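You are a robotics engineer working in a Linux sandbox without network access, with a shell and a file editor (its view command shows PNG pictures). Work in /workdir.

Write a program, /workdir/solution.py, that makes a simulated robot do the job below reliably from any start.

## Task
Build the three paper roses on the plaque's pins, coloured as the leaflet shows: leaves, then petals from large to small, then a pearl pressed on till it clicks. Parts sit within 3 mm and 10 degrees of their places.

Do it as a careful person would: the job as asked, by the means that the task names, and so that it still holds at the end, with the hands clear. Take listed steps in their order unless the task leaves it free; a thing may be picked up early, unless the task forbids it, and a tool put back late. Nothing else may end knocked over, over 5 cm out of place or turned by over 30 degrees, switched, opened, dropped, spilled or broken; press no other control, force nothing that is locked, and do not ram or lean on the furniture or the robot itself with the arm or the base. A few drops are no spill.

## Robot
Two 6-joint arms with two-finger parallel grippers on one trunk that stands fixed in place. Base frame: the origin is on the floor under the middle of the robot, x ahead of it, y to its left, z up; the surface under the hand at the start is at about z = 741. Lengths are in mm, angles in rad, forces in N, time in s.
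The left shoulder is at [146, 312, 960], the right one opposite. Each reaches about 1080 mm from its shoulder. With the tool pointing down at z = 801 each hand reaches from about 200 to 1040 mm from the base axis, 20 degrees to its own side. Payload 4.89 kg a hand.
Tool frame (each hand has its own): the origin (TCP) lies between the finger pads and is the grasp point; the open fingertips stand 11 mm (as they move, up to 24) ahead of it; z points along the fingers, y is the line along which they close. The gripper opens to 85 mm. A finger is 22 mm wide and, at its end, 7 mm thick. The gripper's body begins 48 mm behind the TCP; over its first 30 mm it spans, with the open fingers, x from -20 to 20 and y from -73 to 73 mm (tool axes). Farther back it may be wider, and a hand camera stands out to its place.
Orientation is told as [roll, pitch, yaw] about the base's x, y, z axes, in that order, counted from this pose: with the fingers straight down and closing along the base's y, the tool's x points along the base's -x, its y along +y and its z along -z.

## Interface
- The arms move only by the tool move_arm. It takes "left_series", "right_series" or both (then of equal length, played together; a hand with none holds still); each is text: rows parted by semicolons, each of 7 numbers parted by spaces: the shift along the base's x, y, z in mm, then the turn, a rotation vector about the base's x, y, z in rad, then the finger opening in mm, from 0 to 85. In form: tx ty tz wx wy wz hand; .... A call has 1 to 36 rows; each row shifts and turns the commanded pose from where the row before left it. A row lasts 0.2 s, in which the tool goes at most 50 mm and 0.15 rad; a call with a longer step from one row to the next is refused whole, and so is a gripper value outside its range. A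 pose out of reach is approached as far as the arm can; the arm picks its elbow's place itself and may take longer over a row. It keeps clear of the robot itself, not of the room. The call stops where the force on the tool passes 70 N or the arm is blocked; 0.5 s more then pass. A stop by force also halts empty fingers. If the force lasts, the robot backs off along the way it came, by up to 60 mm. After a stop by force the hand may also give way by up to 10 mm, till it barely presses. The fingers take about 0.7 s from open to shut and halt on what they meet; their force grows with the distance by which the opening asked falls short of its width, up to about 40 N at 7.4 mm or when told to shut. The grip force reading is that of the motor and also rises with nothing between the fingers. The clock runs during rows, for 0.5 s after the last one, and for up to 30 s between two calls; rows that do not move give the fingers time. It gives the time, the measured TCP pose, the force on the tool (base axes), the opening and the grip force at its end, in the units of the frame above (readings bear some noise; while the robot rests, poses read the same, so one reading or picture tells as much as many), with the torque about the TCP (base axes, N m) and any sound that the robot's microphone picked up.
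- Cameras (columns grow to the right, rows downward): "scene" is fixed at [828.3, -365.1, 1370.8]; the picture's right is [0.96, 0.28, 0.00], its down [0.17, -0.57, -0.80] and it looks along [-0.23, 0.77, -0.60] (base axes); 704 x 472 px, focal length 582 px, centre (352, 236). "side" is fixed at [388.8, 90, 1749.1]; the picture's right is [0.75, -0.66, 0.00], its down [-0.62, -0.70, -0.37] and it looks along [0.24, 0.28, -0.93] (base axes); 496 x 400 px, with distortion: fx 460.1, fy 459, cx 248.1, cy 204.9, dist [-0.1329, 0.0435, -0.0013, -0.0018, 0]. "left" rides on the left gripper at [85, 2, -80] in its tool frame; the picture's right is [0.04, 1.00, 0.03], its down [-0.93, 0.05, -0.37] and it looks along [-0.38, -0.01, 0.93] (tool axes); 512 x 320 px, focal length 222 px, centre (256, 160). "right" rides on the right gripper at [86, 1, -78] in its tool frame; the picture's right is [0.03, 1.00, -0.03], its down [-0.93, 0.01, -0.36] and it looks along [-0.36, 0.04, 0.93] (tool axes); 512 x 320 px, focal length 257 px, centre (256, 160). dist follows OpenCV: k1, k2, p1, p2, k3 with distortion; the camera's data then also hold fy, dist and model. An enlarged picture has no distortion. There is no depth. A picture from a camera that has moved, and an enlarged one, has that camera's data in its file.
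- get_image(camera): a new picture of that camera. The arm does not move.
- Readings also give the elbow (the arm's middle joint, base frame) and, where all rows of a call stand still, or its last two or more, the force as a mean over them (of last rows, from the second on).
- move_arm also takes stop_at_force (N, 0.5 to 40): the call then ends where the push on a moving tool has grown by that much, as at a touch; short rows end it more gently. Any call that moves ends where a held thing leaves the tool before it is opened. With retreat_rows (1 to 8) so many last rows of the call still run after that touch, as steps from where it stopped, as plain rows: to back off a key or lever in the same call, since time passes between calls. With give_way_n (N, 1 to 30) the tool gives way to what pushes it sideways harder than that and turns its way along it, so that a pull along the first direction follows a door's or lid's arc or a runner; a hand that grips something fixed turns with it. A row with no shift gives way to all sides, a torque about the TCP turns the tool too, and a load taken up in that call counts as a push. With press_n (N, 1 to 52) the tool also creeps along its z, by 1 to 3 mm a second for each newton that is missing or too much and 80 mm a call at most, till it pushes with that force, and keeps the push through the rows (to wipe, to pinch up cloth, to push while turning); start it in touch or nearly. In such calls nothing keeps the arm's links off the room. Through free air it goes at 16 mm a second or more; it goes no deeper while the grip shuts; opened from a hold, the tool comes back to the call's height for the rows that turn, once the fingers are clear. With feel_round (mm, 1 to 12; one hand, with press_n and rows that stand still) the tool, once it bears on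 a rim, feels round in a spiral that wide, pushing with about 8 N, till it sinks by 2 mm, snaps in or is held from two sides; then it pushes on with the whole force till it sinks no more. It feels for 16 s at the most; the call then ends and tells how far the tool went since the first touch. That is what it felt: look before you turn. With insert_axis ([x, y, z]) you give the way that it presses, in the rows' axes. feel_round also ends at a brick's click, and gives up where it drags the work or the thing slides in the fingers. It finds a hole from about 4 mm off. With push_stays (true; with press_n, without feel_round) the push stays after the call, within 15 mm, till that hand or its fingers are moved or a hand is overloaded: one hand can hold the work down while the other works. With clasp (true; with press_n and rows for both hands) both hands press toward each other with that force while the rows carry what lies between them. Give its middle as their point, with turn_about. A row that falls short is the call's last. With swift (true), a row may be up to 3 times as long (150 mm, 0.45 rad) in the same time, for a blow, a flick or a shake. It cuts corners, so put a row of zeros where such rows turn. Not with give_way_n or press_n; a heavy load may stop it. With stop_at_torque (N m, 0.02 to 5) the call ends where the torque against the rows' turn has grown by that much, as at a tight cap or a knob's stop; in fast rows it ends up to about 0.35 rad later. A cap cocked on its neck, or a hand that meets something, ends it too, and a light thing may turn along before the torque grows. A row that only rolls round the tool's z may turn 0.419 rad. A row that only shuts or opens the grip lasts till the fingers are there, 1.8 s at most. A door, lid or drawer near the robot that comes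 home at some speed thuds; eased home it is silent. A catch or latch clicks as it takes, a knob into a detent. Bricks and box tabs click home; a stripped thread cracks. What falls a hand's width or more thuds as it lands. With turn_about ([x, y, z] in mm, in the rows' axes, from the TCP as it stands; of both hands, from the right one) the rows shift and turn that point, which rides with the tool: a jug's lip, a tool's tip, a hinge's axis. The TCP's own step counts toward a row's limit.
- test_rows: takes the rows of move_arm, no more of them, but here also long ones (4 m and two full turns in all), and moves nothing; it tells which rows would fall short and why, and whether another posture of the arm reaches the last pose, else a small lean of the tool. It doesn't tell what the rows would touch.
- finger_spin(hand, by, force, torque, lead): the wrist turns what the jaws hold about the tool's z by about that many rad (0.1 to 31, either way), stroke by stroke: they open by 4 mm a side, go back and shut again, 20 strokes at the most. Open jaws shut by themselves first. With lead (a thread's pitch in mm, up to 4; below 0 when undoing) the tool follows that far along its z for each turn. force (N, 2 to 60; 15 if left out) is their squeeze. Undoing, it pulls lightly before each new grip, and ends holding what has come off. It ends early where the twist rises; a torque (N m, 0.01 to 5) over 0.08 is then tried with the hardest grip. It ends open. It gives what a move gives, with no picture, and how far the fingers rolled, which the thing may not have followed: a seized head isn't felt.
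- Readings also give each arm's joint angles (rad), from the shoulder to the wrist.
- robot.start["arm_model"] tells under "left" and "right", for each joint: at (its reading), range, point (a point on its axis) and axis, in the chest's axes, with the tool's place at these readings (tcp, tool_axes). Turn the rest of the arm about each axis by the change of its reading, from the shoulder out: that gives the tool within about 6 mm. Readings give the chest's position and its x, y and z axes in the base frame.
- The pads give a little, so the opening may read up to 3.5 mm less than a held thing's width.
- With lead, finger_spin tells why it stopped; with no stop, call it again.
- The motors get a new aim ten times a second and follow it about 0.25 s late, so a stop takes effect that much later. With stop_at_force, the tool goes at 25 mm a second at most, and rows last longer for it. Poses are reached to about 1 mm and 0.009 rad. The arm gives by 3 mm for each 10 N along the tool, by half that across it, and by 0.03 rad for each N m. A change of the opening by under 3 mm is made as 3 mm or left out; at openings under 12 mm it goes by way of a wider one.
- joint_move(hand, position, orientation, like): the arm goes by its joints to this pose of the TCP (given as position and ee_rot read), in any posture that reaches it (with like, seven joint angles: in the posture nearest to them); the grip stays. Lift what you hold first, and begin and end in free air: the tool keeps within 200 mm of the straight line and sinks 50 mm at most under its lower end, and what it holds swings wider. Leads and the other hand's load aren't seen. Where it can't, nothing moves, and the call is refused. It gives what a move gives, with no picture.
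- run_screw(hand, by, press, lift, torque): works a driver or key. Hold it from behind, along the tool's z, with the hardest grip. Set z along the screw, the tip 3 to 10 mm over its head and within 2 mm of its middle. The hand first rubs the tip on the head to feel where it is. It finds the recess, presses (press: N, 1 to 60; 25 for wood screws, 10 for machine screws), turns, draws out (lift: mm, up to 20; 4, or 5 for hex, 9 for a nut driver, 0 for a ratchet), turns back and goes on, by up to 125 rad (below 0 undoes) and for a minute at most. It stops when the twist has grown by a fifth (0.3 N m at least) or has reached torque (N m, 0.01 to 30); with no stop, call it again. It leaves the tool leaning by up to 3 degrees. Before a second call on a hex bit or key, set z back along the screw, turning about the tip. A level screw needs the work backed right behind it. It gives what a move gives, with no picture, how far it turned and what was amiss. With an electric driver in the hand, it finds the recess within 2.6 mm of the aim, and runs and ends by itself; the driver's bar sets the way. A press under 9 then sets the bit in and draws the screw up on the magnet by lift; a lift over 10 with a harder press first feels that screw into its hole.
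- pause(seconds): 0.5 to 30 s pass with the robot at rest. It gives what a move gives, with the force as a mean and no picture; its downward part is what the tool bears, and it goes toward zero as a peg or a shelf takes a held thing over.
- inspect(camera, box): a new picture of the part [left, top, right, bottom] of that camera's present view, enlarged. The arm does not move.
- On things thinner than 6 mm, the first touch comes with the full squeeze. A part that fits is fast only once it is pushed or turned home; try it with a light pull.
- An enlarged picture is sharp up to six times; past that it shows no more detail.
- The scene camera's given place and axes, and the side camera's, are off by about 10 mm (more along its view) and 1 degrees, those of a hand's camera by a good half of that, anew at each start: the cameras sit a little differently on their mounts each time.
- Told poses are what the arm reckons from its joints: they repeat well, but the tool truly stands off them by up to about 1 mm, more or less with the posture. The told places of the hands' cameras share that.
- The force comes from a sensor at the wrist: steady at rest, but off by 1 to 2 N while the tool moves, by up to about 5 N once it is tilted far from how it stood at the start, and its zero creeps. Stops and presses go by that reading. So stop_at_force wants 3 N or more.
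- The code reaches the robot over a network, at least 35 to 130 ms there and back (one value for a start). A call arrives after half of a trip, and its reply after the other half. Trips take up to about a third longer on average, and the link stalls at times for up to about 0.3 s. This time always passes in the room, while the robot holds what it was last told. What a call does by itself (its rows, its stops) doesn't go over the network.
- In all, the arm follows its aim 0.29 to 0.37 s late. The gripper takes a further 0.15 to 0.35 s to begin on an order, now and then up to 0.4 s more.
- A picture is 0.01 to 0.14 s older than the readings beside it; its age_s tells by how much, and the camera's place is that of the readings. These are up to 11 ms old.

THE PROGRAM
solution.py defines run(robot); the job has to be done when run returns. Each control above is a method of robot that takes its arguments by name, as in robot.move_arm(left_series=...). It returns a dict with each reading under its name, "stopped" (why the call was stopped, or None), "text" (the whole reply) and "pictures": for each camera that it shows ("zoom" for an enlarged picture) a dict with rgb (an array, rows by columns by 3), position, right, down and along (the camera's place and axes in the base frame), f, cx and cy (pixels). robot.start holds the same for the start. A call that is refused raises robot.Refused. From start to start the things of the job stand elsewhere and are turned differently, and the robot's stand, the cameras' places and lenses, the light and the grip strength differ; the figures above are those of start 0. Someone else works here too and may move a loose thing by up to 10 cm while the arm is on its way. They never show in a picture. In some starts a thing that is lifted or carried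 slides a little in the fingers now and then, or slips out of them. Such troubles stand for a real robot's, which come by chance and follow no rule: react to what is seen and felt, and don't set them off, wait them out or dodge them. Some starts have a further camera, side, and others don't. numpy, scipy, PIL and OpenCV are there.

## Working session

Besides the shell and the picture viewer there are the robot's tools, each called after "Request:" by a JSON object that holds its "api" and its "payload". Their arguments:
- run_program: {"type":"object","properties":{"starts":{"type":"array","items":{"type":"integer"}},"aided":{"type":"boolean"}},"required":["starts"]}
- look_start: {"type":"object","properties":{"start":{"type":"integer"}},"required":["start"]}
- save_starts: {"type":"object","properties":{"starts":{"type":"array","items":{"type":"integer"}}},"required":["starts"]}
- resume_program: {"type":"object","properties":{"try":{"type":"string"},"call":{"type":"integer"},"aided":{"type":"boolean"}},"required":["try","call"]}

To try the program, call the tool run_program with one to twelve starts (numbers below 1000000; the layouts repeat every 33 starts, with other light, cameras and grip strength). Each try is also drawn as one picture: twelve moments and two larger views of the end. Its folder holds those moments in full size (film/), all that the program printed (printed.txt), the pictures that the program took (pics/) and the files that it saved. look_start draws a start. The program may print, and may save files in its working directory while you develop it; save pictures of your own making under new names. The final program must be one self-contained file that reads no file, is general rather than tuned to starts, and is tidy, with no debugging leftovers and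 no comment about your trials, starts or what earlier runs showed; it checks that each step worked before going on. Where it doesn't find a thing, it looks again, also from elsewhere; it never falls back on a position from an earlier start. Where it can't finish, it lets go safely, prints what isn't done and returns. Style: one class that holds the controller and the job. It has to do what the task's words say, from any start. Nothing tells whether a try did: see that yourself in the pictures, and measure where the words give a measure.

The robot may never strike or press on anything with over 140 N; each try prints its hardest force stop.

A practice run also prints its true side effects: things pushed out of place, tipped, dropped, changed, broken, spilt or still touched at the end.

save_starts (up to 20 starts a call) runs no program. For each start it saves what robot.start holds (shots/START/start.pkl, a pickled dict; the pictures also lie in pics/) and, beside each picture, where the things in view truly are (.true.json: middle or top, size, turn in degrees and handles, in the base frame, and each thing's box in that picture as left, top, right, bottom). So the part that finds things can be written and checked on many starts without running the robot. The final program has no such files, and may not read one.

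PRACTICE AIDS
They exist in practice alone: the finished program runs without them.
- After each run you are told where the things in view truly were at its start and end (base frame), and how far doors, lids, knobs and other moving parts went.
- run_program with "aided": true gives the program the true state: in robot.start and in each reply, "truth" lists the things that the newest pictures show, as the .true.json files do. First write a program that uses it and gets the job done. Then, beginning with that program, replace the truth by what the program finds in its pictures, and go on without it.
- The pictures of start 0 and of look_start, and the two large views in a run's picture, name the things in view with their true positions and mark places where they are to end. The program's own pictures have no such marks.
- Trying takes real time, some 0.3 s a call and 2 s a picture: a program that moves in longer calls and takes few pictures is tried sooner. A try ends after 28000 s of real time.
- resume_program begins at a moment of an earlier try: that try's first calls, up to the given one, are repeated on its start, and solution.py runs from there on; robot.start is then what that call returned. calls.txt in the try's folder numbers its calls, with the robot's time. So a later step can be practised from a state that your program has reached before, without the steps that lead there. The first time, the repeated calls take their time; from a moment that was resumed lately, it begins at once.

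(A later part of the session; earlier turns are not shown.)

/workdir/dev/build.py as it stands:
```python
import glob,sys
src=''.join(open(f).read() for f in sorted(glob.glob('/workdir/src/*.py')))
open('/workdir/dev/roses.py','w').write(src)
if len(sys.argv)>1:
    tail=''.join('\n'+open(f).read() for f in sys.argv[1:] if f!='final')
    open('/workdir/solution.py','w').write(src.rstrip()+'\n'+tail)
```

```bash
cd /workdir && sed -n 860,1130p solution.py
```

```text
        hue, saturation, _ = cv2.cvtColor(np.float32([[tint]]), cv2.COLOR_RGB2HSV)[0, 0]
        if saturation < 0.25:
            return "white"
        return min(HUES, key=lambda name: abs((hue - HUES[name] + 180) % 360 - 180))

    def rim_shape(self, kind, spin):
        """Outline of a leaf ring or petal cup, told from the middle of its foot."""
        kind = KINDS[kind]
        angles = np.linspace(0, 360, 120, endpoint=False) + 1.5
        notch = abs(self.wrap(angles * kind.petals)) / 180
        radii = kind.radius - kind.notch * notch ** kind.roundness
        return [self.scale * (radii[:, None] * self.level(angles + spin + kind.twist) + (kind.height - 1) * UP)]

    def pearl_shape(self, eye, foot, axis):
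        """Outline, seen from the eye, of a pearl whose dome points along the axis."""
        sides = np.linalg.svd(axis[None])[2][1:]
        ring = self.circle(1)[::2, :2] @ sides
        middle = UP * (PEARL_LENGTH / 2 if abs(axis[2]) > 0.7 else 6.1)
        body = self.scale * np.vstack([middle + (along - PEARL_LENGTH / 2) * axis + radius * ring
                                       for along, radius in PEARL_PROFILE])
        outline = body[ConvexHull(body @ np.linalg.svd((foot - eye)[None])[2][1:].T).vertices]
        outline = np.vstack([outline, outline[0]])
        way = np.r_[0, np.cumsum(np.linalg.norm(np.diff(outline, axis=0), axis=1))]
        return [np.stack([np.interp(np.linspace(0, way[-1], 80), way, c) for c in outline.T], 1)]

    def lying_axis(self, direction):
        return self.level(direction) * np.cos(np.radians(PEARL_SLOPE)) + UP * np.sin(np.radians(PEARL_SLOPE))

    def ring_colour(self, view, centre, span):
        rings = np.array([centre + self.circle(radius)[::3] for radius in np.linspace(*span, 5)])
        return np.median(self.sample(view, rings)[0].reshape(-1, 3), 0) + 2

    def stands_out(self, view, place, outline, colour):
        """Share of an outline along which the colour is inside it but not outside."""
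        outward = self.level(self.bearing(outline))
        rgb, seen = self.sample(view, np.array([place + outline + way * outward for way in (-2.2, 2.5, 5)]))
        shares = (rgb + 2) / (rgb + 2).sum(2, keepdims=True)
        unlike = np.linalg.norm(shares - colour / colour.sum(), axis=2)
        return np.mean(np.clip((unlike[1:].max(0) - unlike[0] - 0.01) / 0.04, 0, 1) * seen[2])

    def sheet_corner(self, view, place):
        """Whether a white patch goes on to one side, as a corner of the plaque or the leaflet does."""
        middle, direction = self.plaque
        along = abs((place - middle) @ self.level(direction))
        if self.plaque_distance(place) < 14 and along < self.scale * PLAQUE_SIZE[0] / 2 - 20:
            return False
        warmth = self.warmth(view, np.array([place + self.circle(radius, 6) for radius in (2.5, 13.5)]))[0]
        return np.mean(abs(warmth[1] - np.median(warmth[0])) < 0.04) > 0.12

    def spot(self, view, centre, half, step=0.7):
        """All parts that a picture shows in a square around a centre, at that centre's height."""
        points = self.grid(centre + 9 * UP, half, step)
        rgb, seen = self.sample(view, points)
        edges = self.edges(rgb, 1.3) * ndimage.binary_erosion(seen, iterations=4)
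        slant = (centre - view["place"]) / (centre - view["place"])[2]
        found = []
        for name, kind in KINDS.items():
            if name == "pearl":
                axes = [UP, *(self.lying_axis(turn) for turn in range(0, 360, 20))]
                outlines = [self.pearl_shape(view["place"], centre, axis)[0] for axis in axes]
            else:
                spins = np.linspace(0, 360 / kind.petals, int(kind.notch * 1.3) + 2, endpoint=False)
                outlines = [self.rim_shape(name, spin)[0] for spin in spins]
            flat = [(line - (line[:, 2:] - 9) * slant)[:, :2] * [1, -1] / step for line in outlines]
            scores = np.array([self.outline_scores(edges, [line]) for line in flat])
            best = scores.max(0)
            for row, column in np.argwhere((best == ndimage.maximum_filter(best, 15)) & (best > 0.17)):
                place = points[row, column] - 9 * UP
                colour = self.ring_colour(view, place + 6 * UP, (0.3 * kind.radius, 0.7 * kind.radius))
                outline = outlines[scores[:, row, column].argmax()]
                share = self.stands_out(view, place, outline, colour)
                found.append({"kind": name, "colour": self.colour_name(colour / self.white),
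                              "place": place, "score": best[row, column] * share})
        return [part for part in found if self.plausible(part, view)]

    def plausible(self, part, view):
        """Whether a find can be a loose part: not one on a pin, and not a picture on the leaflet."""
        colours = {"leaf": ["green"], "pearl": ["white"]}.get(part["kind"], ROSE_COLOURS)
        point = np.r_[part["place"] + 9 * UP, 1]
        seats = np.array([[*pin[:2], self.seat(layer)]
                          for pin, count in zip(self.pins, self.built) for layer in range(count + 1)])
        on_pins = self.on_level(view, self.project(view, seats), part["place"][2])
        return (part["score"] > (0.22 if part["kind"] == "pearl" else 0.1) and part["colour"] in colours
                and all((faces @ point).max() > -6 for faces in self.solids)
                and np.linalg.norm(on_pins - part["place"], axis=1).min() > 9)

    @staticmethod
    def apart(one, other):
        """Whether two finds can be different parts."""
        radii = [KINDS[part["kind"]].radius for part in (one, other)]
        return np.linalg.norm((one["place"] - other["place"])[:2]) > max(radii) + 0.3 * min(radii)

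    def ground(self, place):
        """The point of the table, or of the plaque, under a place."""
        return np.array([*place[:2], self.seat(0) if self.plaque_distance(place) < 0 else self.table])

    def missing(self, kind, colour):
        """How many parts of a kind and colour are neither built in nor known to lie somewhere."""
        layer = LAYERS.index(kind)
        wanted = sum(count <= layer and self.colour_for(pin, kind) == colour for pin, count in enumerate(self.built))
        return wanted - len(self.known(kind, colour))

    def known(self, kind, colour):
        return [part for part in self.parts if (part["kind"], part["colour"]) == (kind, colour)]

    def colour_for(self, pin, kind):
        return {"leaf": "green", "pearl": "white"}.get(kind, self.colours[pin])

    def scan(self, centre, heading=None):
        """Look at a stretch of the table from above and renew what is known of the parts there."""
        def shown(part):
            ring = part["place"] + self.circle(KINDS[part["kind"]].radius + 12)
            return self.sample(view, ring[None])[1].all() and abs(ring - centre).max() < 190

        centre = np.array([*centre[:2], self.table])
        self.go_to_see(centre, 360, heading=heading)
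        view = self.zoom(centre, 135)
        finds = self.spot(view, centre, 190) + [{**part, "score": 0.3} for part in self.parts if shown(part)]
        self.parts = [part for part in self.parts if not shown(part)]
        doubts = 0
        for part in sorted(finds, key=lambda find: -find["score"] * KINDS[find["kind"]].radius ** 0.5):
            if not all(self.apart(part, other) for other in self.parts):
                continue
            if part["score"] < 0.42:
                if doubts == 4 or self.missing(part["kind"], part["colour"]) < 1:
                    continue
                if not self.examine(part):
                    doubts += 1
                    continue
            self.parts.append(part)

    def search(self, enough=lambda: False, heading=None):
        """Scan the table all around the plaque."""
        for ahead, left in ((-1, -1), (-1, 0), (-1, 1), (0, 1), (1, 1), (1, 0), (0, 0), (0, -1), (1, -1)):
            if enough():
                return
            self.scan(self.near_plaque(175 * ahead, 190 * left - 15), heading)

    def comb_plaque(self):
        """Look closely over the plaque for a pearl, which hardly shows on it from afar."""
        places = np.array([self.ground(self.near_plaque(ahead, left))
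                           for ahead in (-30, -10, 10, 30) for left in range(-90, 91, 20)])
        self.go_to_see(self.plaque[0], 300, heading=self.random.uniform(60, 200))
        finds = [self.fit_pearl(place, 15) for place in places[self.room_at(places, self.posts()) > 0]]
        place = max(finds, key=lambda find: find[0])[1]
        part = {"kind": "pearl", "colour": "white", "place": place}
        if self.examine(part):
            self.parts.append(part)

    def fit(self, view, place, shapes, reach, blur=1.5):
        """Which of several shapes lies best near a place: (score, its place, its index)."""
        results = [self.match(view, place, shape, reach, blur) for shape in shapes]
        index = int(np.argmax([score for score, _ in results]))
        return results[index][0], self.on_level(view, results[index][1], place[2]), index

    def fit_ring(self, kind, place, reach):
        """Close look at a leaf ring or cup: (score, middle of its foot, spin)."""
        view = self.zoom(place + 6 * UP, KINDS[kind].radius + reach + 2)
        hub, place = self.fit_disc(view, kind, place, reach)
        spins = np.arange(0, 360 / KINDS[kind].petals, 2)
        rim, _, index = self.fit(view, place, [self.rim_shape(kind, spin) for spin in spins], 1.5, 3.0)
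        return min(hub, rim), place, spins[index]

    def fit_disc(self, view, kind, place, reach):
        """Fit the round top of an upright part, a hub or a pearl's cap: (score, middle of its foot)."""
        discs = [PEARL_CAP] if kind == "pearl" else [(HOLE_RADIUS, HUB_HEIGHT), (HUB_RADIUS, HUB_HEIGHT)]
        shapes = [[self.scale * self.circle(size * radius, height) for radius, height in discs]
                  for size in (0.96, 0.98, 1, 1.02, 1.04)]
        return self.fit(view, place, shapes, reach)[:2]

    def fit_pearl(self, place, reach):
        """Close look at a pearl: (score, place, direction of its dome or None where it stands)."""
        view = self.zoom(place + 7 * UP, 14 + reach)
        standing = self.fit_disc(view, "pearl", place, reach)
        turns = np.arange(0, 360, 10)
        for finer in (np.arange(-8, 9, 2), 0):
            shapes = [self.pearl_shape(view["place"], place, self.lying_axis(turn)) for turn in turns]
            score, found, index = self.fit(view, place, shapes, reach, 2.0)
            turns = turns[index] + finer
        if score < 0.56 and self.sheet_corner(view, found):
            score = 0
        return (*standing, None) if standing[0] > max(score, 0.4) else (score, found, float(turns))

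    def examine(self, part, reach=10.0):
        """Renew a part's place and turn from an enlarged picture; tells whether it is there."""
        place = self.ground(part["place"])
        if part["kind"] == "pearl":
            score, place, turn = self.fit_pearl(place, reach)
        else:
            score, place, turn = self.fit_ring(part["kind"], place, reach)
        there = score > (0.36 if part["kind"] == "pearl" else 0.28)
        if there:
            part.update(place=place, turn=turn)
        return there

    # ------------------------------------------------------------------ gripping

    def held_foot(self, grip, lean):
        """Middle of a part's foot in the tool frame, when it is gripped with this lean."""
        angle, side = np.radians(abs(lean)), 1 if lean >= 0 else -1
        ahead = grip.ahead
        if ahead is None:
            rise, slope = grip.contact * self.scale - grip.clear, max(np.tan(angle), 1e-6)
            ahead = (min(rise / slope, 22 / np.cos(angle) - rise * slope) - rise * slope) / 2
        corner = self.low_corner(grip.width * self.scale, lean)
        return corner + np.array([side * ahead, 0, -grip.clear]) @ self.frame(0, lean)

    def best_pose(self, poses, cost, opening, posts, lifts=(0, 30, 60)):
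        """Of several poses the one with the best mix of room and cost; it is also free from above."""
        poses = np.reshape(poses, (-1, 5))
        room = np.min([self.clearance(self.raised(poses, lift), opening, posts=posts) for lift in lifts], 0)
        if not np.any(room > 0):
            raise NoRoom("no room for the hand")
        return poses[np.where(room > 0, cost - 4 * np.sqrt(room.clip(0, 16)), np.inf).argmin()]

    def choose_grip(self, part, grip, headings=HEADINGS, dislike=0.0):
        poses = np.array([self.pose_with(self.held_foot(grip, lean), part["place"], heading, lean)
                          for lean in grip.leans for heading in headings])
        cost = abs(poses[:, 3] - 60) / 40 + abs(poses[:, 4] - grip.leans[0]) / 3
        cost += np.tile(np.zeros(len(headings)) + dislike, len(grip.leans))
        return self.best_pose(poses, cost, grip.width * self.scale + grip.spare, self.posts(part))

    def load_shape(self):
        """Points around the held part, as balls of the tool frame."""
        ring = self.circle(KINDS[self.held["part"]["kind"]].width * self.scale / 2, 4)[::6]
        points = np.vstack([ring, ring * [0.5, 0.5, 0], [0, 0, 0]]) @ self.frame(0, self.held["lean"])
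        return np.c_[self.held["foot"] + points, np.zeros(len(points))]

    def pick(self, part, grip, pose):
        """Take a part and lift it."""
        foot, width = self.held_foot(grip, pose[4]), grip.width * self.scale
        turn = part["turn"]
        hover = self.raised(pose, 32)
        openings = np.linspace(width + grip.spare, max(width + grip.spare, 2.2 * KINDS[part["kind"]].radius + 10), 8)
        self.opening = max((gap for gap in openings if self.clearance(hover, gap) > 2), default=openings[0])
        self.travel(hover)
        if not self.examine(part):
            raise Trouble("the part is no longer where it was seen")
        if (turn is None) != (part["turn"] is None) or turn is not None and abs(
                self.wrap(part["turn"] - turn, 360 / max(KINDS[part["kind"]].petals, 1))) > 12:
            raise Trouble("the part has turned")
        place = part["place"]
        self.set_fingers(width + grip.spare)
        self.settle(foot, place + 20 * UP, 0.8)
        touched = self.lower(foot, place[2] + (2.5 if grip.feel else 0), step=4)
        if grip.feel and not touched:
            self.settle(foot, place + 2.5 * UP, 0.45)
            touched = self.lower(foot, place[2] - 4, 3, 0.5)
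        if touched:
            if self.where(foot)[2] > place[2] + 2.5:
                raise Trouble("the fingers met something too high")
            if part["kind"] != "leaf":
                self.rise(0.4)
        elif part["kind"] == "pearl":
            self.settle(foot, place, 0.45)
        foot = (place - self.position) @ self.axes * [1, 0, 1]
        self.set_fingers(width - grip.squeeze)
        if self.reading["left_gripper_force"] < 6:
            self.set_fingers(width + 3)
            self.set_fingers(width - grip.squeeze - 1)
        self.check_grip()
        self.held = {"part": part, "grip": grip, "foot": foot, "heading": pose[3], "lean": pose[4]}
        self.parts = [other for other in self.parts if other is not part]
        self.rise(6, 3)
        self.rise(self.table + 24 - place[2])
        self.check_grip()

    def room_at(self, spots, posts):
        """How far places are from the posts and the solids and, on the table, from the plaque."""
        room = (np.linalg.norm(spots[:, None, :2] - posts[:, :2], axis=2) - posts[:, 2]).min(1)
        beside = np.minimum(room, self.plaque_distance(spots, with_blocks=True))
```

```bash
cd /workdir && sed -n 1130,1440p solution.py
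```

```text
        beside = np.minimum(room, self.plaque_distance(spots, with_blocks=True))
        room = np.where(spots[:, 2] < self.seat(0) - 1, beside, room)
        for faces in self.solids:
            room = np.minimum(room, (spots @ faces[:, :3].T + faces[:, 3]).max(1) / 2.5)
        return room

    def free_spots(self, near, radius):
        """Places of the bare table around the plaque, the nearest first."""
        spots = np.array([self.near_plaque(ahead, left)
                          for ahead in range(-190, 191, 20) for left in range(-220, 181, 20)])
        spots = spots[self.room_at(spots, self.posts()) > radius]
        return spots[np.argsort(np.linalg.norm((spots - near)[:, :2], axis=1))]

    def plan_rake(self, part):
        """A pose with the shut fingertips just over a part, and the shift that draws it clear."""
        place, posts = part["place"], self.posts(part)
        ways = self.level(np.arange(0.0, 360, 10))
        room = sum(self.room_at(place + length * ways, posts).clip(None, 40) for length in (10, 20, 30, 40))
        homeward = ways @ self.level(self.bearing(self.base - place))
        for way in ways[np.argsort(-room - 20 * homeward)[:8]]:
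            above = place + 14 * UP - way * (5 if part["kind"] == "pearl" else 0)
            poses = np.array([self.pose_with(self.low_corner(0, lean), above, heading, lean)
                              for heading in range(-20, 420, 5) for lean in (-40, -30, *range(20, 66, 5))])
            shift = np.r_[40 * way, 0, 0]
            poses = poses[self.clearance(poses + shift, 0, posts=posts) > 0]
            with suppress(NoRoom):
                cost = abs(poses[:, 4] - 45) / 6 + abs(poses[:, 3] - 60) / 40
                return self.best_pose(poses, cost, 0, posts, (0, 25)), shift
        raise Trouble("the part lies where the hand cannot get at it")

    def rake(self, part):
        """Draw a part that is hemmed in toward free room."""
        pose, shift = self.plan_rake(part)
        self.set_fingers(0)
        self.travel(self.raised(pose, 12))
        self.lower(self.low_corner(0, pose[4]), part["place"][2] + 1.5, 3, 0.8)
        self.follow([self.raised(self.pose, -1.5)], rest=1)
        self.follow([self.pose + shift], 4, stop_at_force=14)
        self.rise(30)
        part["place"] = self.ground(part["place"] + shift[:3] / 2)

    def plan_put_down(self, kind, grip, lean, headings=HEADINGS, dislike=0.0):
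        """A pose in which the fingers, at this lean, touch a free spot of the table."""
        width = grip.width * self.scale
        spots = self.free_spots(self.near_plaque(-130, -60), KINDS[kind].radius + 28)[:24]
        poses = np.array([self.pose_with(self.low_corner(width, lean), spot, heading, lean)
                          for spot in spots for heading in headings])
        cost = np.add.outer(np.arange(len(spots)) / 5, abs(np.array(headings) - self.pose[3]) / 30 + dislike)
        return self.best_pose(poses, cost.ravel(), width + grip.spare, self.posts())

    def put_down(self, pose):
        """Set the held part on the table."""
        part, grip, foot = self.held["part"], self.held["grip"], self.held["foot"]
        width = grip.width * self.scale
        corner = self.low_corner(width, pose[4])
        self.travel(self.raised(pose, 22), self.load_shape(), 30)
        if self.lower(corner, self.table + 7, step=3) or self.lower(corner, self.table - 4, 3, 0.5):
            self.rise(0.4)
        part["place"] = self.ground(self.where(foot))
        self.parts.append(part)
        self.let_go(grip.spare)
        self.rise(35)

    def let_go(self, spare):
        self.held = None
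        self.set_fingers(min(85, self.reading["left_opening"] + spare))

    # ------------------------------------------------------------------ pearls

    def stand_pearl(self, part):
        """Stand a lying pearl on its hole; where the hand can't get at it so, first lay it elsewhere."""
        headings = np.array([(part["turn"] + 180) % 360 + lap + extra
                             for lap in (-360, 0, 360) for extra in (0, -5, 5, -10, 10)])
        askew = abs(self.wrap(headings - part["turn"] - 180))
        try:
            pose = self.choose_grip(part, PEARL_TIPPING, headings, askew)
            upright = self.plan_put_down("pearl", PEARL_TIPPING, pose[4] - 90 + PEARL_SLOPE)
        except NoRoom:
            self.relay_pearl(part)
            return
        self.pick(part, PEARL_TIPPING, pose)
        self.put_down(upright)

    def relay_pearl(self, part):
        """Lay a pearl on a free spot with its hole pointing where the fingers can well point."""
        headings = np.arange(-20, 420, 5)
        askew = abs(self.wrap(headings - part["turn"], 180))
        pose = self.choose_grip(part, PEARL_CARRYING, headings, np.minimum(askew, 110 - askew) / 2)
        self.pick(part, PEARL_CARRYING, pose)
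        hole = self.wrap(part["turn"] + 180 - pose[3])
        if self.reading["left_opening"] < 14 * self.scale:
            hole = 180 * round(hole / 180)
        dislike = abs(self.wrap(headings + hole - 75)) / 3
        self.put_down(self.plan_put_down("pearl", PEARL_CARRYING, pose[4], headings, dislike))

    def press_pearl(self, pin):
        """Press on the pearl with shut fingers, harder and harder, until it clicks."""
        felt = self.touch_rose(pin, LAYERS.index("pearl"))
        for _ in range(30 if felt else 0):
            if self.clicked[pin] or abs(self.reading["left_wrist_force"][2]) > 56:
                break
            if self.follow([self.raised(self.pose, -1.5)], rest=1):
                break
        self.rise(45)
        if not self.clicked[pin]:
            raise Trouble("the pearl does not click")

    # ------------------------------------------------------------------ threading

    def sight_pin(self, pin):
        """Renew a pin's place from close by, since the plaque has some play."""
        tip = self.pins[pin]
        view = self.zoom(tip, 14)
        length = min(20, tip[2] - self.seat(self.built[pin]))
        score, found, _ = self.fit(view, tip, [self.pin_shape(view, tip, length)], 2.5, 1.0)
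        if score > 0.22:
            self.pins[pin] = found

    def sight_held(self, kind, foot, reach):
        """Where a held part's foot truly is in the tool frame; None if it does not show upright."""
        place = self.where(foot)
        view = self.zoom(place + 8 * UP, 10 + reach)
        score, place = self.fit_disc(view, kind, place, reach)
        return (place - self.position) @ self.axes if score > 0.25 else None

    def thread(self, pin):
        """Lower the held part over a pin and let go of it there."""
        kind, grip, foot = self.held["part"]["kind"], self.held["grip"], self.held["foot"]
        layer, lean, width = self.built[pin], self.pose[4], grip.width * self.scale
        seat = np.array([*self.pins[pin, :2], self.seat(layer)])
        posts = self.posts()
        others = posts[np.linalg.norm(posts[:, :2] - seat[:2], axis=1) > 1]
        headings, askew = np.arange(-24.0, 420, 6), 0
        if kind != "pearl":
            as_drawn = self.held["heading"] + self.rose_turn - self.held["part"]["turn"]
            headings += as_drawn % 6
            askew = abs(self.wrap(headings - as_drawn, 360 / KINDS[kind].petals))
        poses = np.array([self.pose_with(foot, seat + 4 * UP, heading, lean) for heading in headings])
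        behind = np.c_[-(KINDS[kind].radius + 16) * self.level(poses[:, 3]), np.zeros((len(poses), 2))]
        waiting = self.raised(poses + behind, self.pins[pin, 2] + 6 - seat[2])
        load = self.load_shape()
        cost = abs(headings - self.pose[3]) / 40 + 1.5 * askew + 200 * (self.clearance(waiting, width, load) < 3)
        pose = self.best_pose(poses, cost, width + 8, others)
        self.travel(waiting[list(headings).index(pose[3])], load, 30)
        self.sight_pin(pin)
        for attempt in range(4):
            tip = self.pins[pin] + np.r_[self.random.normal(size=2), 0] * 0.3 * attempt
            self.settle(foot, tip + 8 * UP, 1.5)
            foot = self.sight_held(kind, foot, 8)
            if foot is None:
                raise Trouble("the part has shifted in the fingers")
            self.settle(foot, tip + 3 * UP, 0.45)
            self.lower(foot, tip[2] - 6, step=1)
            if self.where(foot)[2] < tip[2] - 3.5:
                break
            self.rise(8)
            self.check_grip()
        else:
            raise Trouble("the part does not go over the pin")
        self.lower(foot, seat[2] + 0.5, 4, 3)
        self.let_go(5 if kind == "leaf" else 8)
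        self.rise(self.pins[pin, 2] + 28 - self.where(foot)[2])

    def seat_error(self, pin, layer, heading=None):
        """Look from the side how far the topmost part on a pin lies above this layer's seat."""
        seat = np.array([*self.pins[pin, :2], self.seat(layer)])
        self.go_to_see(seat + 10 * UP, 210, off_axis=12, slant=30, heading=heading)
        view = self.zoom(seat + 12 * UP, 22)
        errors = np.arange(-9, self.pins[pin, 2] - seat[2], 1.5)
        scores = np.array([self.fit_disc(view, LAYERS[layer], seat + error * UP, 1.0)[0] for error in errors])
        if scores.max() < 0.33:
            raise Trouble("nothing shows on the pin")
        return np.average(errors, weights=(scores - 0.7 * scores.max()).clip(0))

    def seated(self, pin, layer):
        """Whether a layer is seen on its seat; one that hangs higher on the pin is nudged down."""
        for turn in (0, 60, -120):
            with suppress(Trouble):
                error = self.seat_error(pin, layer, self.pose[3] + turn)
                if error < 3.5:
                    return error > -HUB_HEIGHT / 2
                self.touch_rose(pin, layer)
                self.rise(45)
        return False

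    def touch_rose(self, pin, layer):
        """Come down lightly on a layer with the fingertips; tells whether it was felt."""
        opening = 0 if LAYERS[layer] == "pearl" else 8
        tip = np.array([0, 0, self.finger_tip(opening)])
        above = self.pins[pin] + (PEARL_LENGTH + 6) * UP
        poses = np.array([self.pose_with(tip, above, heading, lean)
                          for heading in HEADINGS for lean in (0, 4, 8, 12)])
        cost = abs(poses[:, 3] - self.pose[3]) / 40 + 2 * poses[:, 4]
        pose = self.best_pose(poses, cost, opening, self.posts())
        self.set_fingers(opening)
        self.travel(pose)
        self.settle(tip, above, 1.0)
        return self.lower(tip, self.seat(layer) + (HUB_HEIGHT if opening else PEARL_LENGTH - 4))

    # ------------------------------------------------------------------ the job

    def fetch(self, kind, colour, pin):
        """Go and look at a loose part of a kind and colour; it is searched for where none is known."""
        def failures(part):
            return sum(np.linalg.norm(part["place"] - place) < 15 for place in self.tried)

        def candidates():
            return [part for part in self.known(kind, colour) if failures(part) < 2]

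        for heading in (None, self.random.uniform(90, 200)):
            self.search(lambda: candidates() or self.missing(kind, colour) < 1, heading)
        if kind == "pearl" and not self.known(kind, colour):
            self.comb_plaque()
        if not self.known(kind, colour):
            raise Trouble(f"no {colour} {kind} part is to be seen")
        part = min(self.known(kind, colour),
                   key=lambda part: np.linalg.norm(part["place"] - self.pins[pin]) + 300 * failures(part))
        self.tried.append(part["place"])
        return self.revisit(part)

    def revisit(self, part):
        """Look at a part and its neighbours again; returns its new record."""
        self.scan(part["place"], 70)
        for other in self.known(part["kind"], part["colour"]):
            if np.linalg.norm((other["place"] - part["place"])[:2]) < 25 and self.examine(other):
                return other
        raise Trouble("the part is no longer where it was seen")

    def take_ring(self, part):
        kind = KINDS[part["kind"]]
        grip = LEAF_HUB if part["kind"] == "leaf" else CUP_RIM._replace(width=kind.width)
        steps = np.arange(-120 // kind.step, 420 // kind.step, 1 if kind.step < 20 else 1 / 4)
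        dislike = 25 * abs(self.wrap(steps, 1)) + self.random.uniform(0, 1, len(steps))
        self.pick(part, grip, self.choose_grip(part, grip, part["turn"] + (steps + 0.5) * kind.step, dislike))

    def take(self, part):
        """Get a part into the fingers upright, raking it out or standing it up first if need be."""
        for _ in range(6):
            try:
                if part["kind"] != "pearl":
                    return self.take_ring(part)
                if part["turn"] is None:
                    return self.pick(part, PEARL_UPRIGHT, self.choose_grip(part, PEARL_UPRIGHT))
                self.stand_pearl(part)
            except NoRoom:
                if self.held:
                    raise
                self.rake(part)
            part = self.revisit(part)
        raise Trouble("the part cannot be taken")

    def add_layer(self, pin):
        """One attempt at a rose's next layer; a look at the pin decides whether it has worked."""
        layer = self.built[pin]
        kind = LAYERS[layer]
        part = self.fetch(kind, self.colour_for(pin, kind), pin)
        self.take(part)
        if not self.attempt(self.thread, pin):
            self.recover()
        if not self.seated(pin, layer):
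            raise Trouble(f"the {self.colours[pin]} rose's {kind} part is not on its seat")
        self.built[pin] += 1

    def recover(self):
        """Empty the hand, bring it clear of the work and look what lies there now."""
        self.empty_hand()
        self.scan(self.position)

    def empty_hand(self):
        if self.held and self.reading["left_gripper_force"] > 2.5:
            self.rise(max(5, self.pins[0, 2] + 8 - self.where(self.held["foot"])[2]), 5)
            self.put_down(self.plan_put_down(self.held["part"]["kind"], self.held["grip"], self.held["lean"]))
        else:
            self.let_go(4)
            self.rise(max(0, self.table + 95 - self.position[2]))

    def build_layer(self, layer, attempts):
        for pin in range(3):
            for _ in range(attempts):
                if self.built[pin] == layer and not self.attempt(self.add_layer, pin):
                    self.attempt(self.recover)
                if self.built[pin] == len(LAYERS) and not self.clicked[pin]:
                    self.attempt(self.press_pearl, pin)

    def attempt(self, step, *arguments):
        """Run a step; tells whether it got through."""
        try:
            step(*arguments)
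            return True
        except (Trouble, self.robot.Refused) as trouble:
            print(f"trouble: {trouble}")
            self.resync()
            return False

    def build(self):
        if self.attempt(self.survey):
            for attempts in (5, 3):
                for layer in range(len(LAYERS)):
                    self.build_layer(layer, attempts)
            self.attempt(self.empty_hand)
            self.attempt(self.go_to_see, self.plaque[0], 360)
        for name, count, clicked in zip(("left", "middle", "right"), self.built, self.clicked):
            if not clicked:
                lacking = ", ".join(LAYERS[count:]) or "the pearl's click"
                print(f"not done: the {name} rose lacks: {lacking}")
        if all(self.clicked):
            print("all three roses are built")


def run(robot):
    RoseBuilder(robot).build()
```

```bash
cd /workdir && cat dev/rec.py dev/trace.py && python3 dev/build.py dev/rec.py dev/trace.py && tail -5 solution.py
```

```text
import pickle as _pk, sys as _sys
class Rec:
    def __init__(s, robot):
        s.r = robot; s.start = robot.start; s.Refused = robot.Refused; s.tag = ''; s.f = open('rec.pkl', 'wb'); s.truth = robot.start.get('truth', []); s.n = 0
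        _pk.dump(('start', '', {}, robot.start), s.f)
    def __getattr__(s, name):
        def call(**kw):
            r = getattr(s.r, name)(**kw); s.n += 1
            _pk.dump((name, s.tag, kw, r), s.f); s.f.flush()
            if r.get('truth'): s.truth = r['truth']
            return r
        return call
_log = None
def log(*a):
    global _log
    if _log is None: _log = open('log.txt', 'w')
    print(*[np.round(x, 2) if isinstance(x, (np.ndarray, float)) else x for x in a], file=_log, flush=True)

def _short(x):
    if isinstance(x, dict): return '{%s %s %s %s}' % (x.get('kind'), x.get('colour'), _short(x.get('place')), _short(x.get('turn', ''))) if 'kind' in x else 'view'
    if isinstance(x, np.ndarray): return '[' + ' '.join('%.1f' % v for v in x.ravel()) + ']' if x.size <= 9 else 'arr'
    if isinstance(x, (float, np.floating)): return '%.2f' % x
    if isinstance(x, Grip): return 'G%.0f/%.0f' % (x.width, x.spare)
    if isinstance(x, (tuple, list)): return '(' + ' '.join(map(_short, x)) + ')' if len(x) < 5 else 'list'
    return str(x)[:60]
_sc = []
def _wrap(name):
    f = getattr(RoseBuilder, name)
    def g(self, *a, **k):
        old = self.robot.tag; self.robot.tag = name
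        if name == 'add_layer': log('=====', self.robot.n, *a, LAYERS[self.built[a[0]]])
        try:
            r = f(self, *a, **k)
        except Trouble as e:
            log(self.robot.n, name, 'TROUBLE', e); raise
        finally: self.robot.tag = old
        extra = ''
        if name in ('settle', 'lower'): extra = 'err ' + _short(self.where(a[0]) - a[1] if name == 'settle' else self.where(a[0])[2] - a[1]); a = a[1:]
        if name in ('set_fingers', 'pick'): extra = '%.1f %.1fN' % (self.reading['left_opening'], self.reading['left_gripper_force'])
        if name == 'fit' and old == 'seat_error':
            _sc.append('%d' % (100 * r[0])); return r
        if name == 'fit': extra = 'd' + _short((r[1] - a[1])[:2]); a = (old, a[3])
        if name == 'scan': extra = len(self.parts)
        if name == 'fit' and old == 'examine': _sc.append('%d' % (100 * r[0])); return r
        if name in ('examine', 'seat_error', 'sight_held') and self.robot.truth:
            p = a[0]['place'] + [0, 0, 6] if name == 'examine' else np.r_[self.pins[a[0], :2], self.seat(a[1]) + 6] if name == 'seat_error' else self.where(a[1] if r is None else r) + [0, 0, 6]
            t = min((t for t in self.robot.truth if 'plaque' not in t['name']), key=lambda t: np.linalg.norm(t['centre'] - p)); extra = 'TRUE %s %s yaw %s tilt %s' % (t['name'][:5], _short(t['centre'] - p), t['yaw'], t['tilt'])
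        if name in ('seat_error', 'examine'): extra += ' | ' + ' '.join(_sc); _sc.clear()
        if name == 'survey': extra = '\n'.join([str((round(self.table, 1), round(self.scale, 3), self.colours)), *['%s %.2f' % (_short(p), p['score']) for p in self.parts]])
        if name in ('survey', 'add_layer'): _pk.dump({k: v for k, v in self.__dict__.items() if k != 'robot'}, open('state%s.pkl' % ('' if name == 'survey' else self.robot.n), 'wb'))
        log(self.robot.n, name, *map(_short, a), '->', _short(r), extra)
        return r
    setattr(RoseBuilder, name, g)
for _n in 'rake comb_plaque survey add_layer scan examine fit pick choose_grip put_down thread sight_pin sight_held seat_error press_pearl settle lower set_fingers'.split():
    if hasattr(RoseBuilder, _n): _wrap(_n)
_follow = RoseBuilder.follow
def _f(self, *a, **k):
    r = _follow(self, *a, **k); s = [l for l in self.reading['text'].split('\n') if 'heard' in l]
    if s or (r and 'as was asked' not in r): log(self.robot.n, '   !!', (r or '')[:100], s, self.reading['left_wrist_force'], self.reading['left_opening'])
    return r
RoseBuilder.follow = _f
def run(robot):
    b = RoseBuilder(Rec(robot)); b.build()
    if b.robot.truth and b.plaque:
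        b.zoom(b.plaque[0], 130); T = b.robot.truth; P = [t for t in T if 'plaque' in t['name']]
        if P:
            print('spin', [int(b.wrap(t['yaw'] - P[0]['yaw'], 360 / KINDS[k].petals)) for k in LAYERS[:4] for t in T if t['name'].startswith(k)], 'tilt', max(t['tilt'] for t in T if t['name'].split()[0] in LAYERS))
    b = RoseBuilder(Rec(robot)); b.build()
    if b.robot.truth and b.plaque:
        b.zoom(b.plaque[0], 130); T = b.robot.truth; P = [t for t in T if 'plaque' in t['name']]
        if P:
            print('spin', [int(b.wrap(t['yaw'] - P[0]['yaw'], 360 / KINDS[k].petals)) for k in LAYERS[:4] for t in T if t['name'].startswith(k)], 'tilt', max(t['tilt'] for t in T if t['name'].split()[0] in LAYERS))
```

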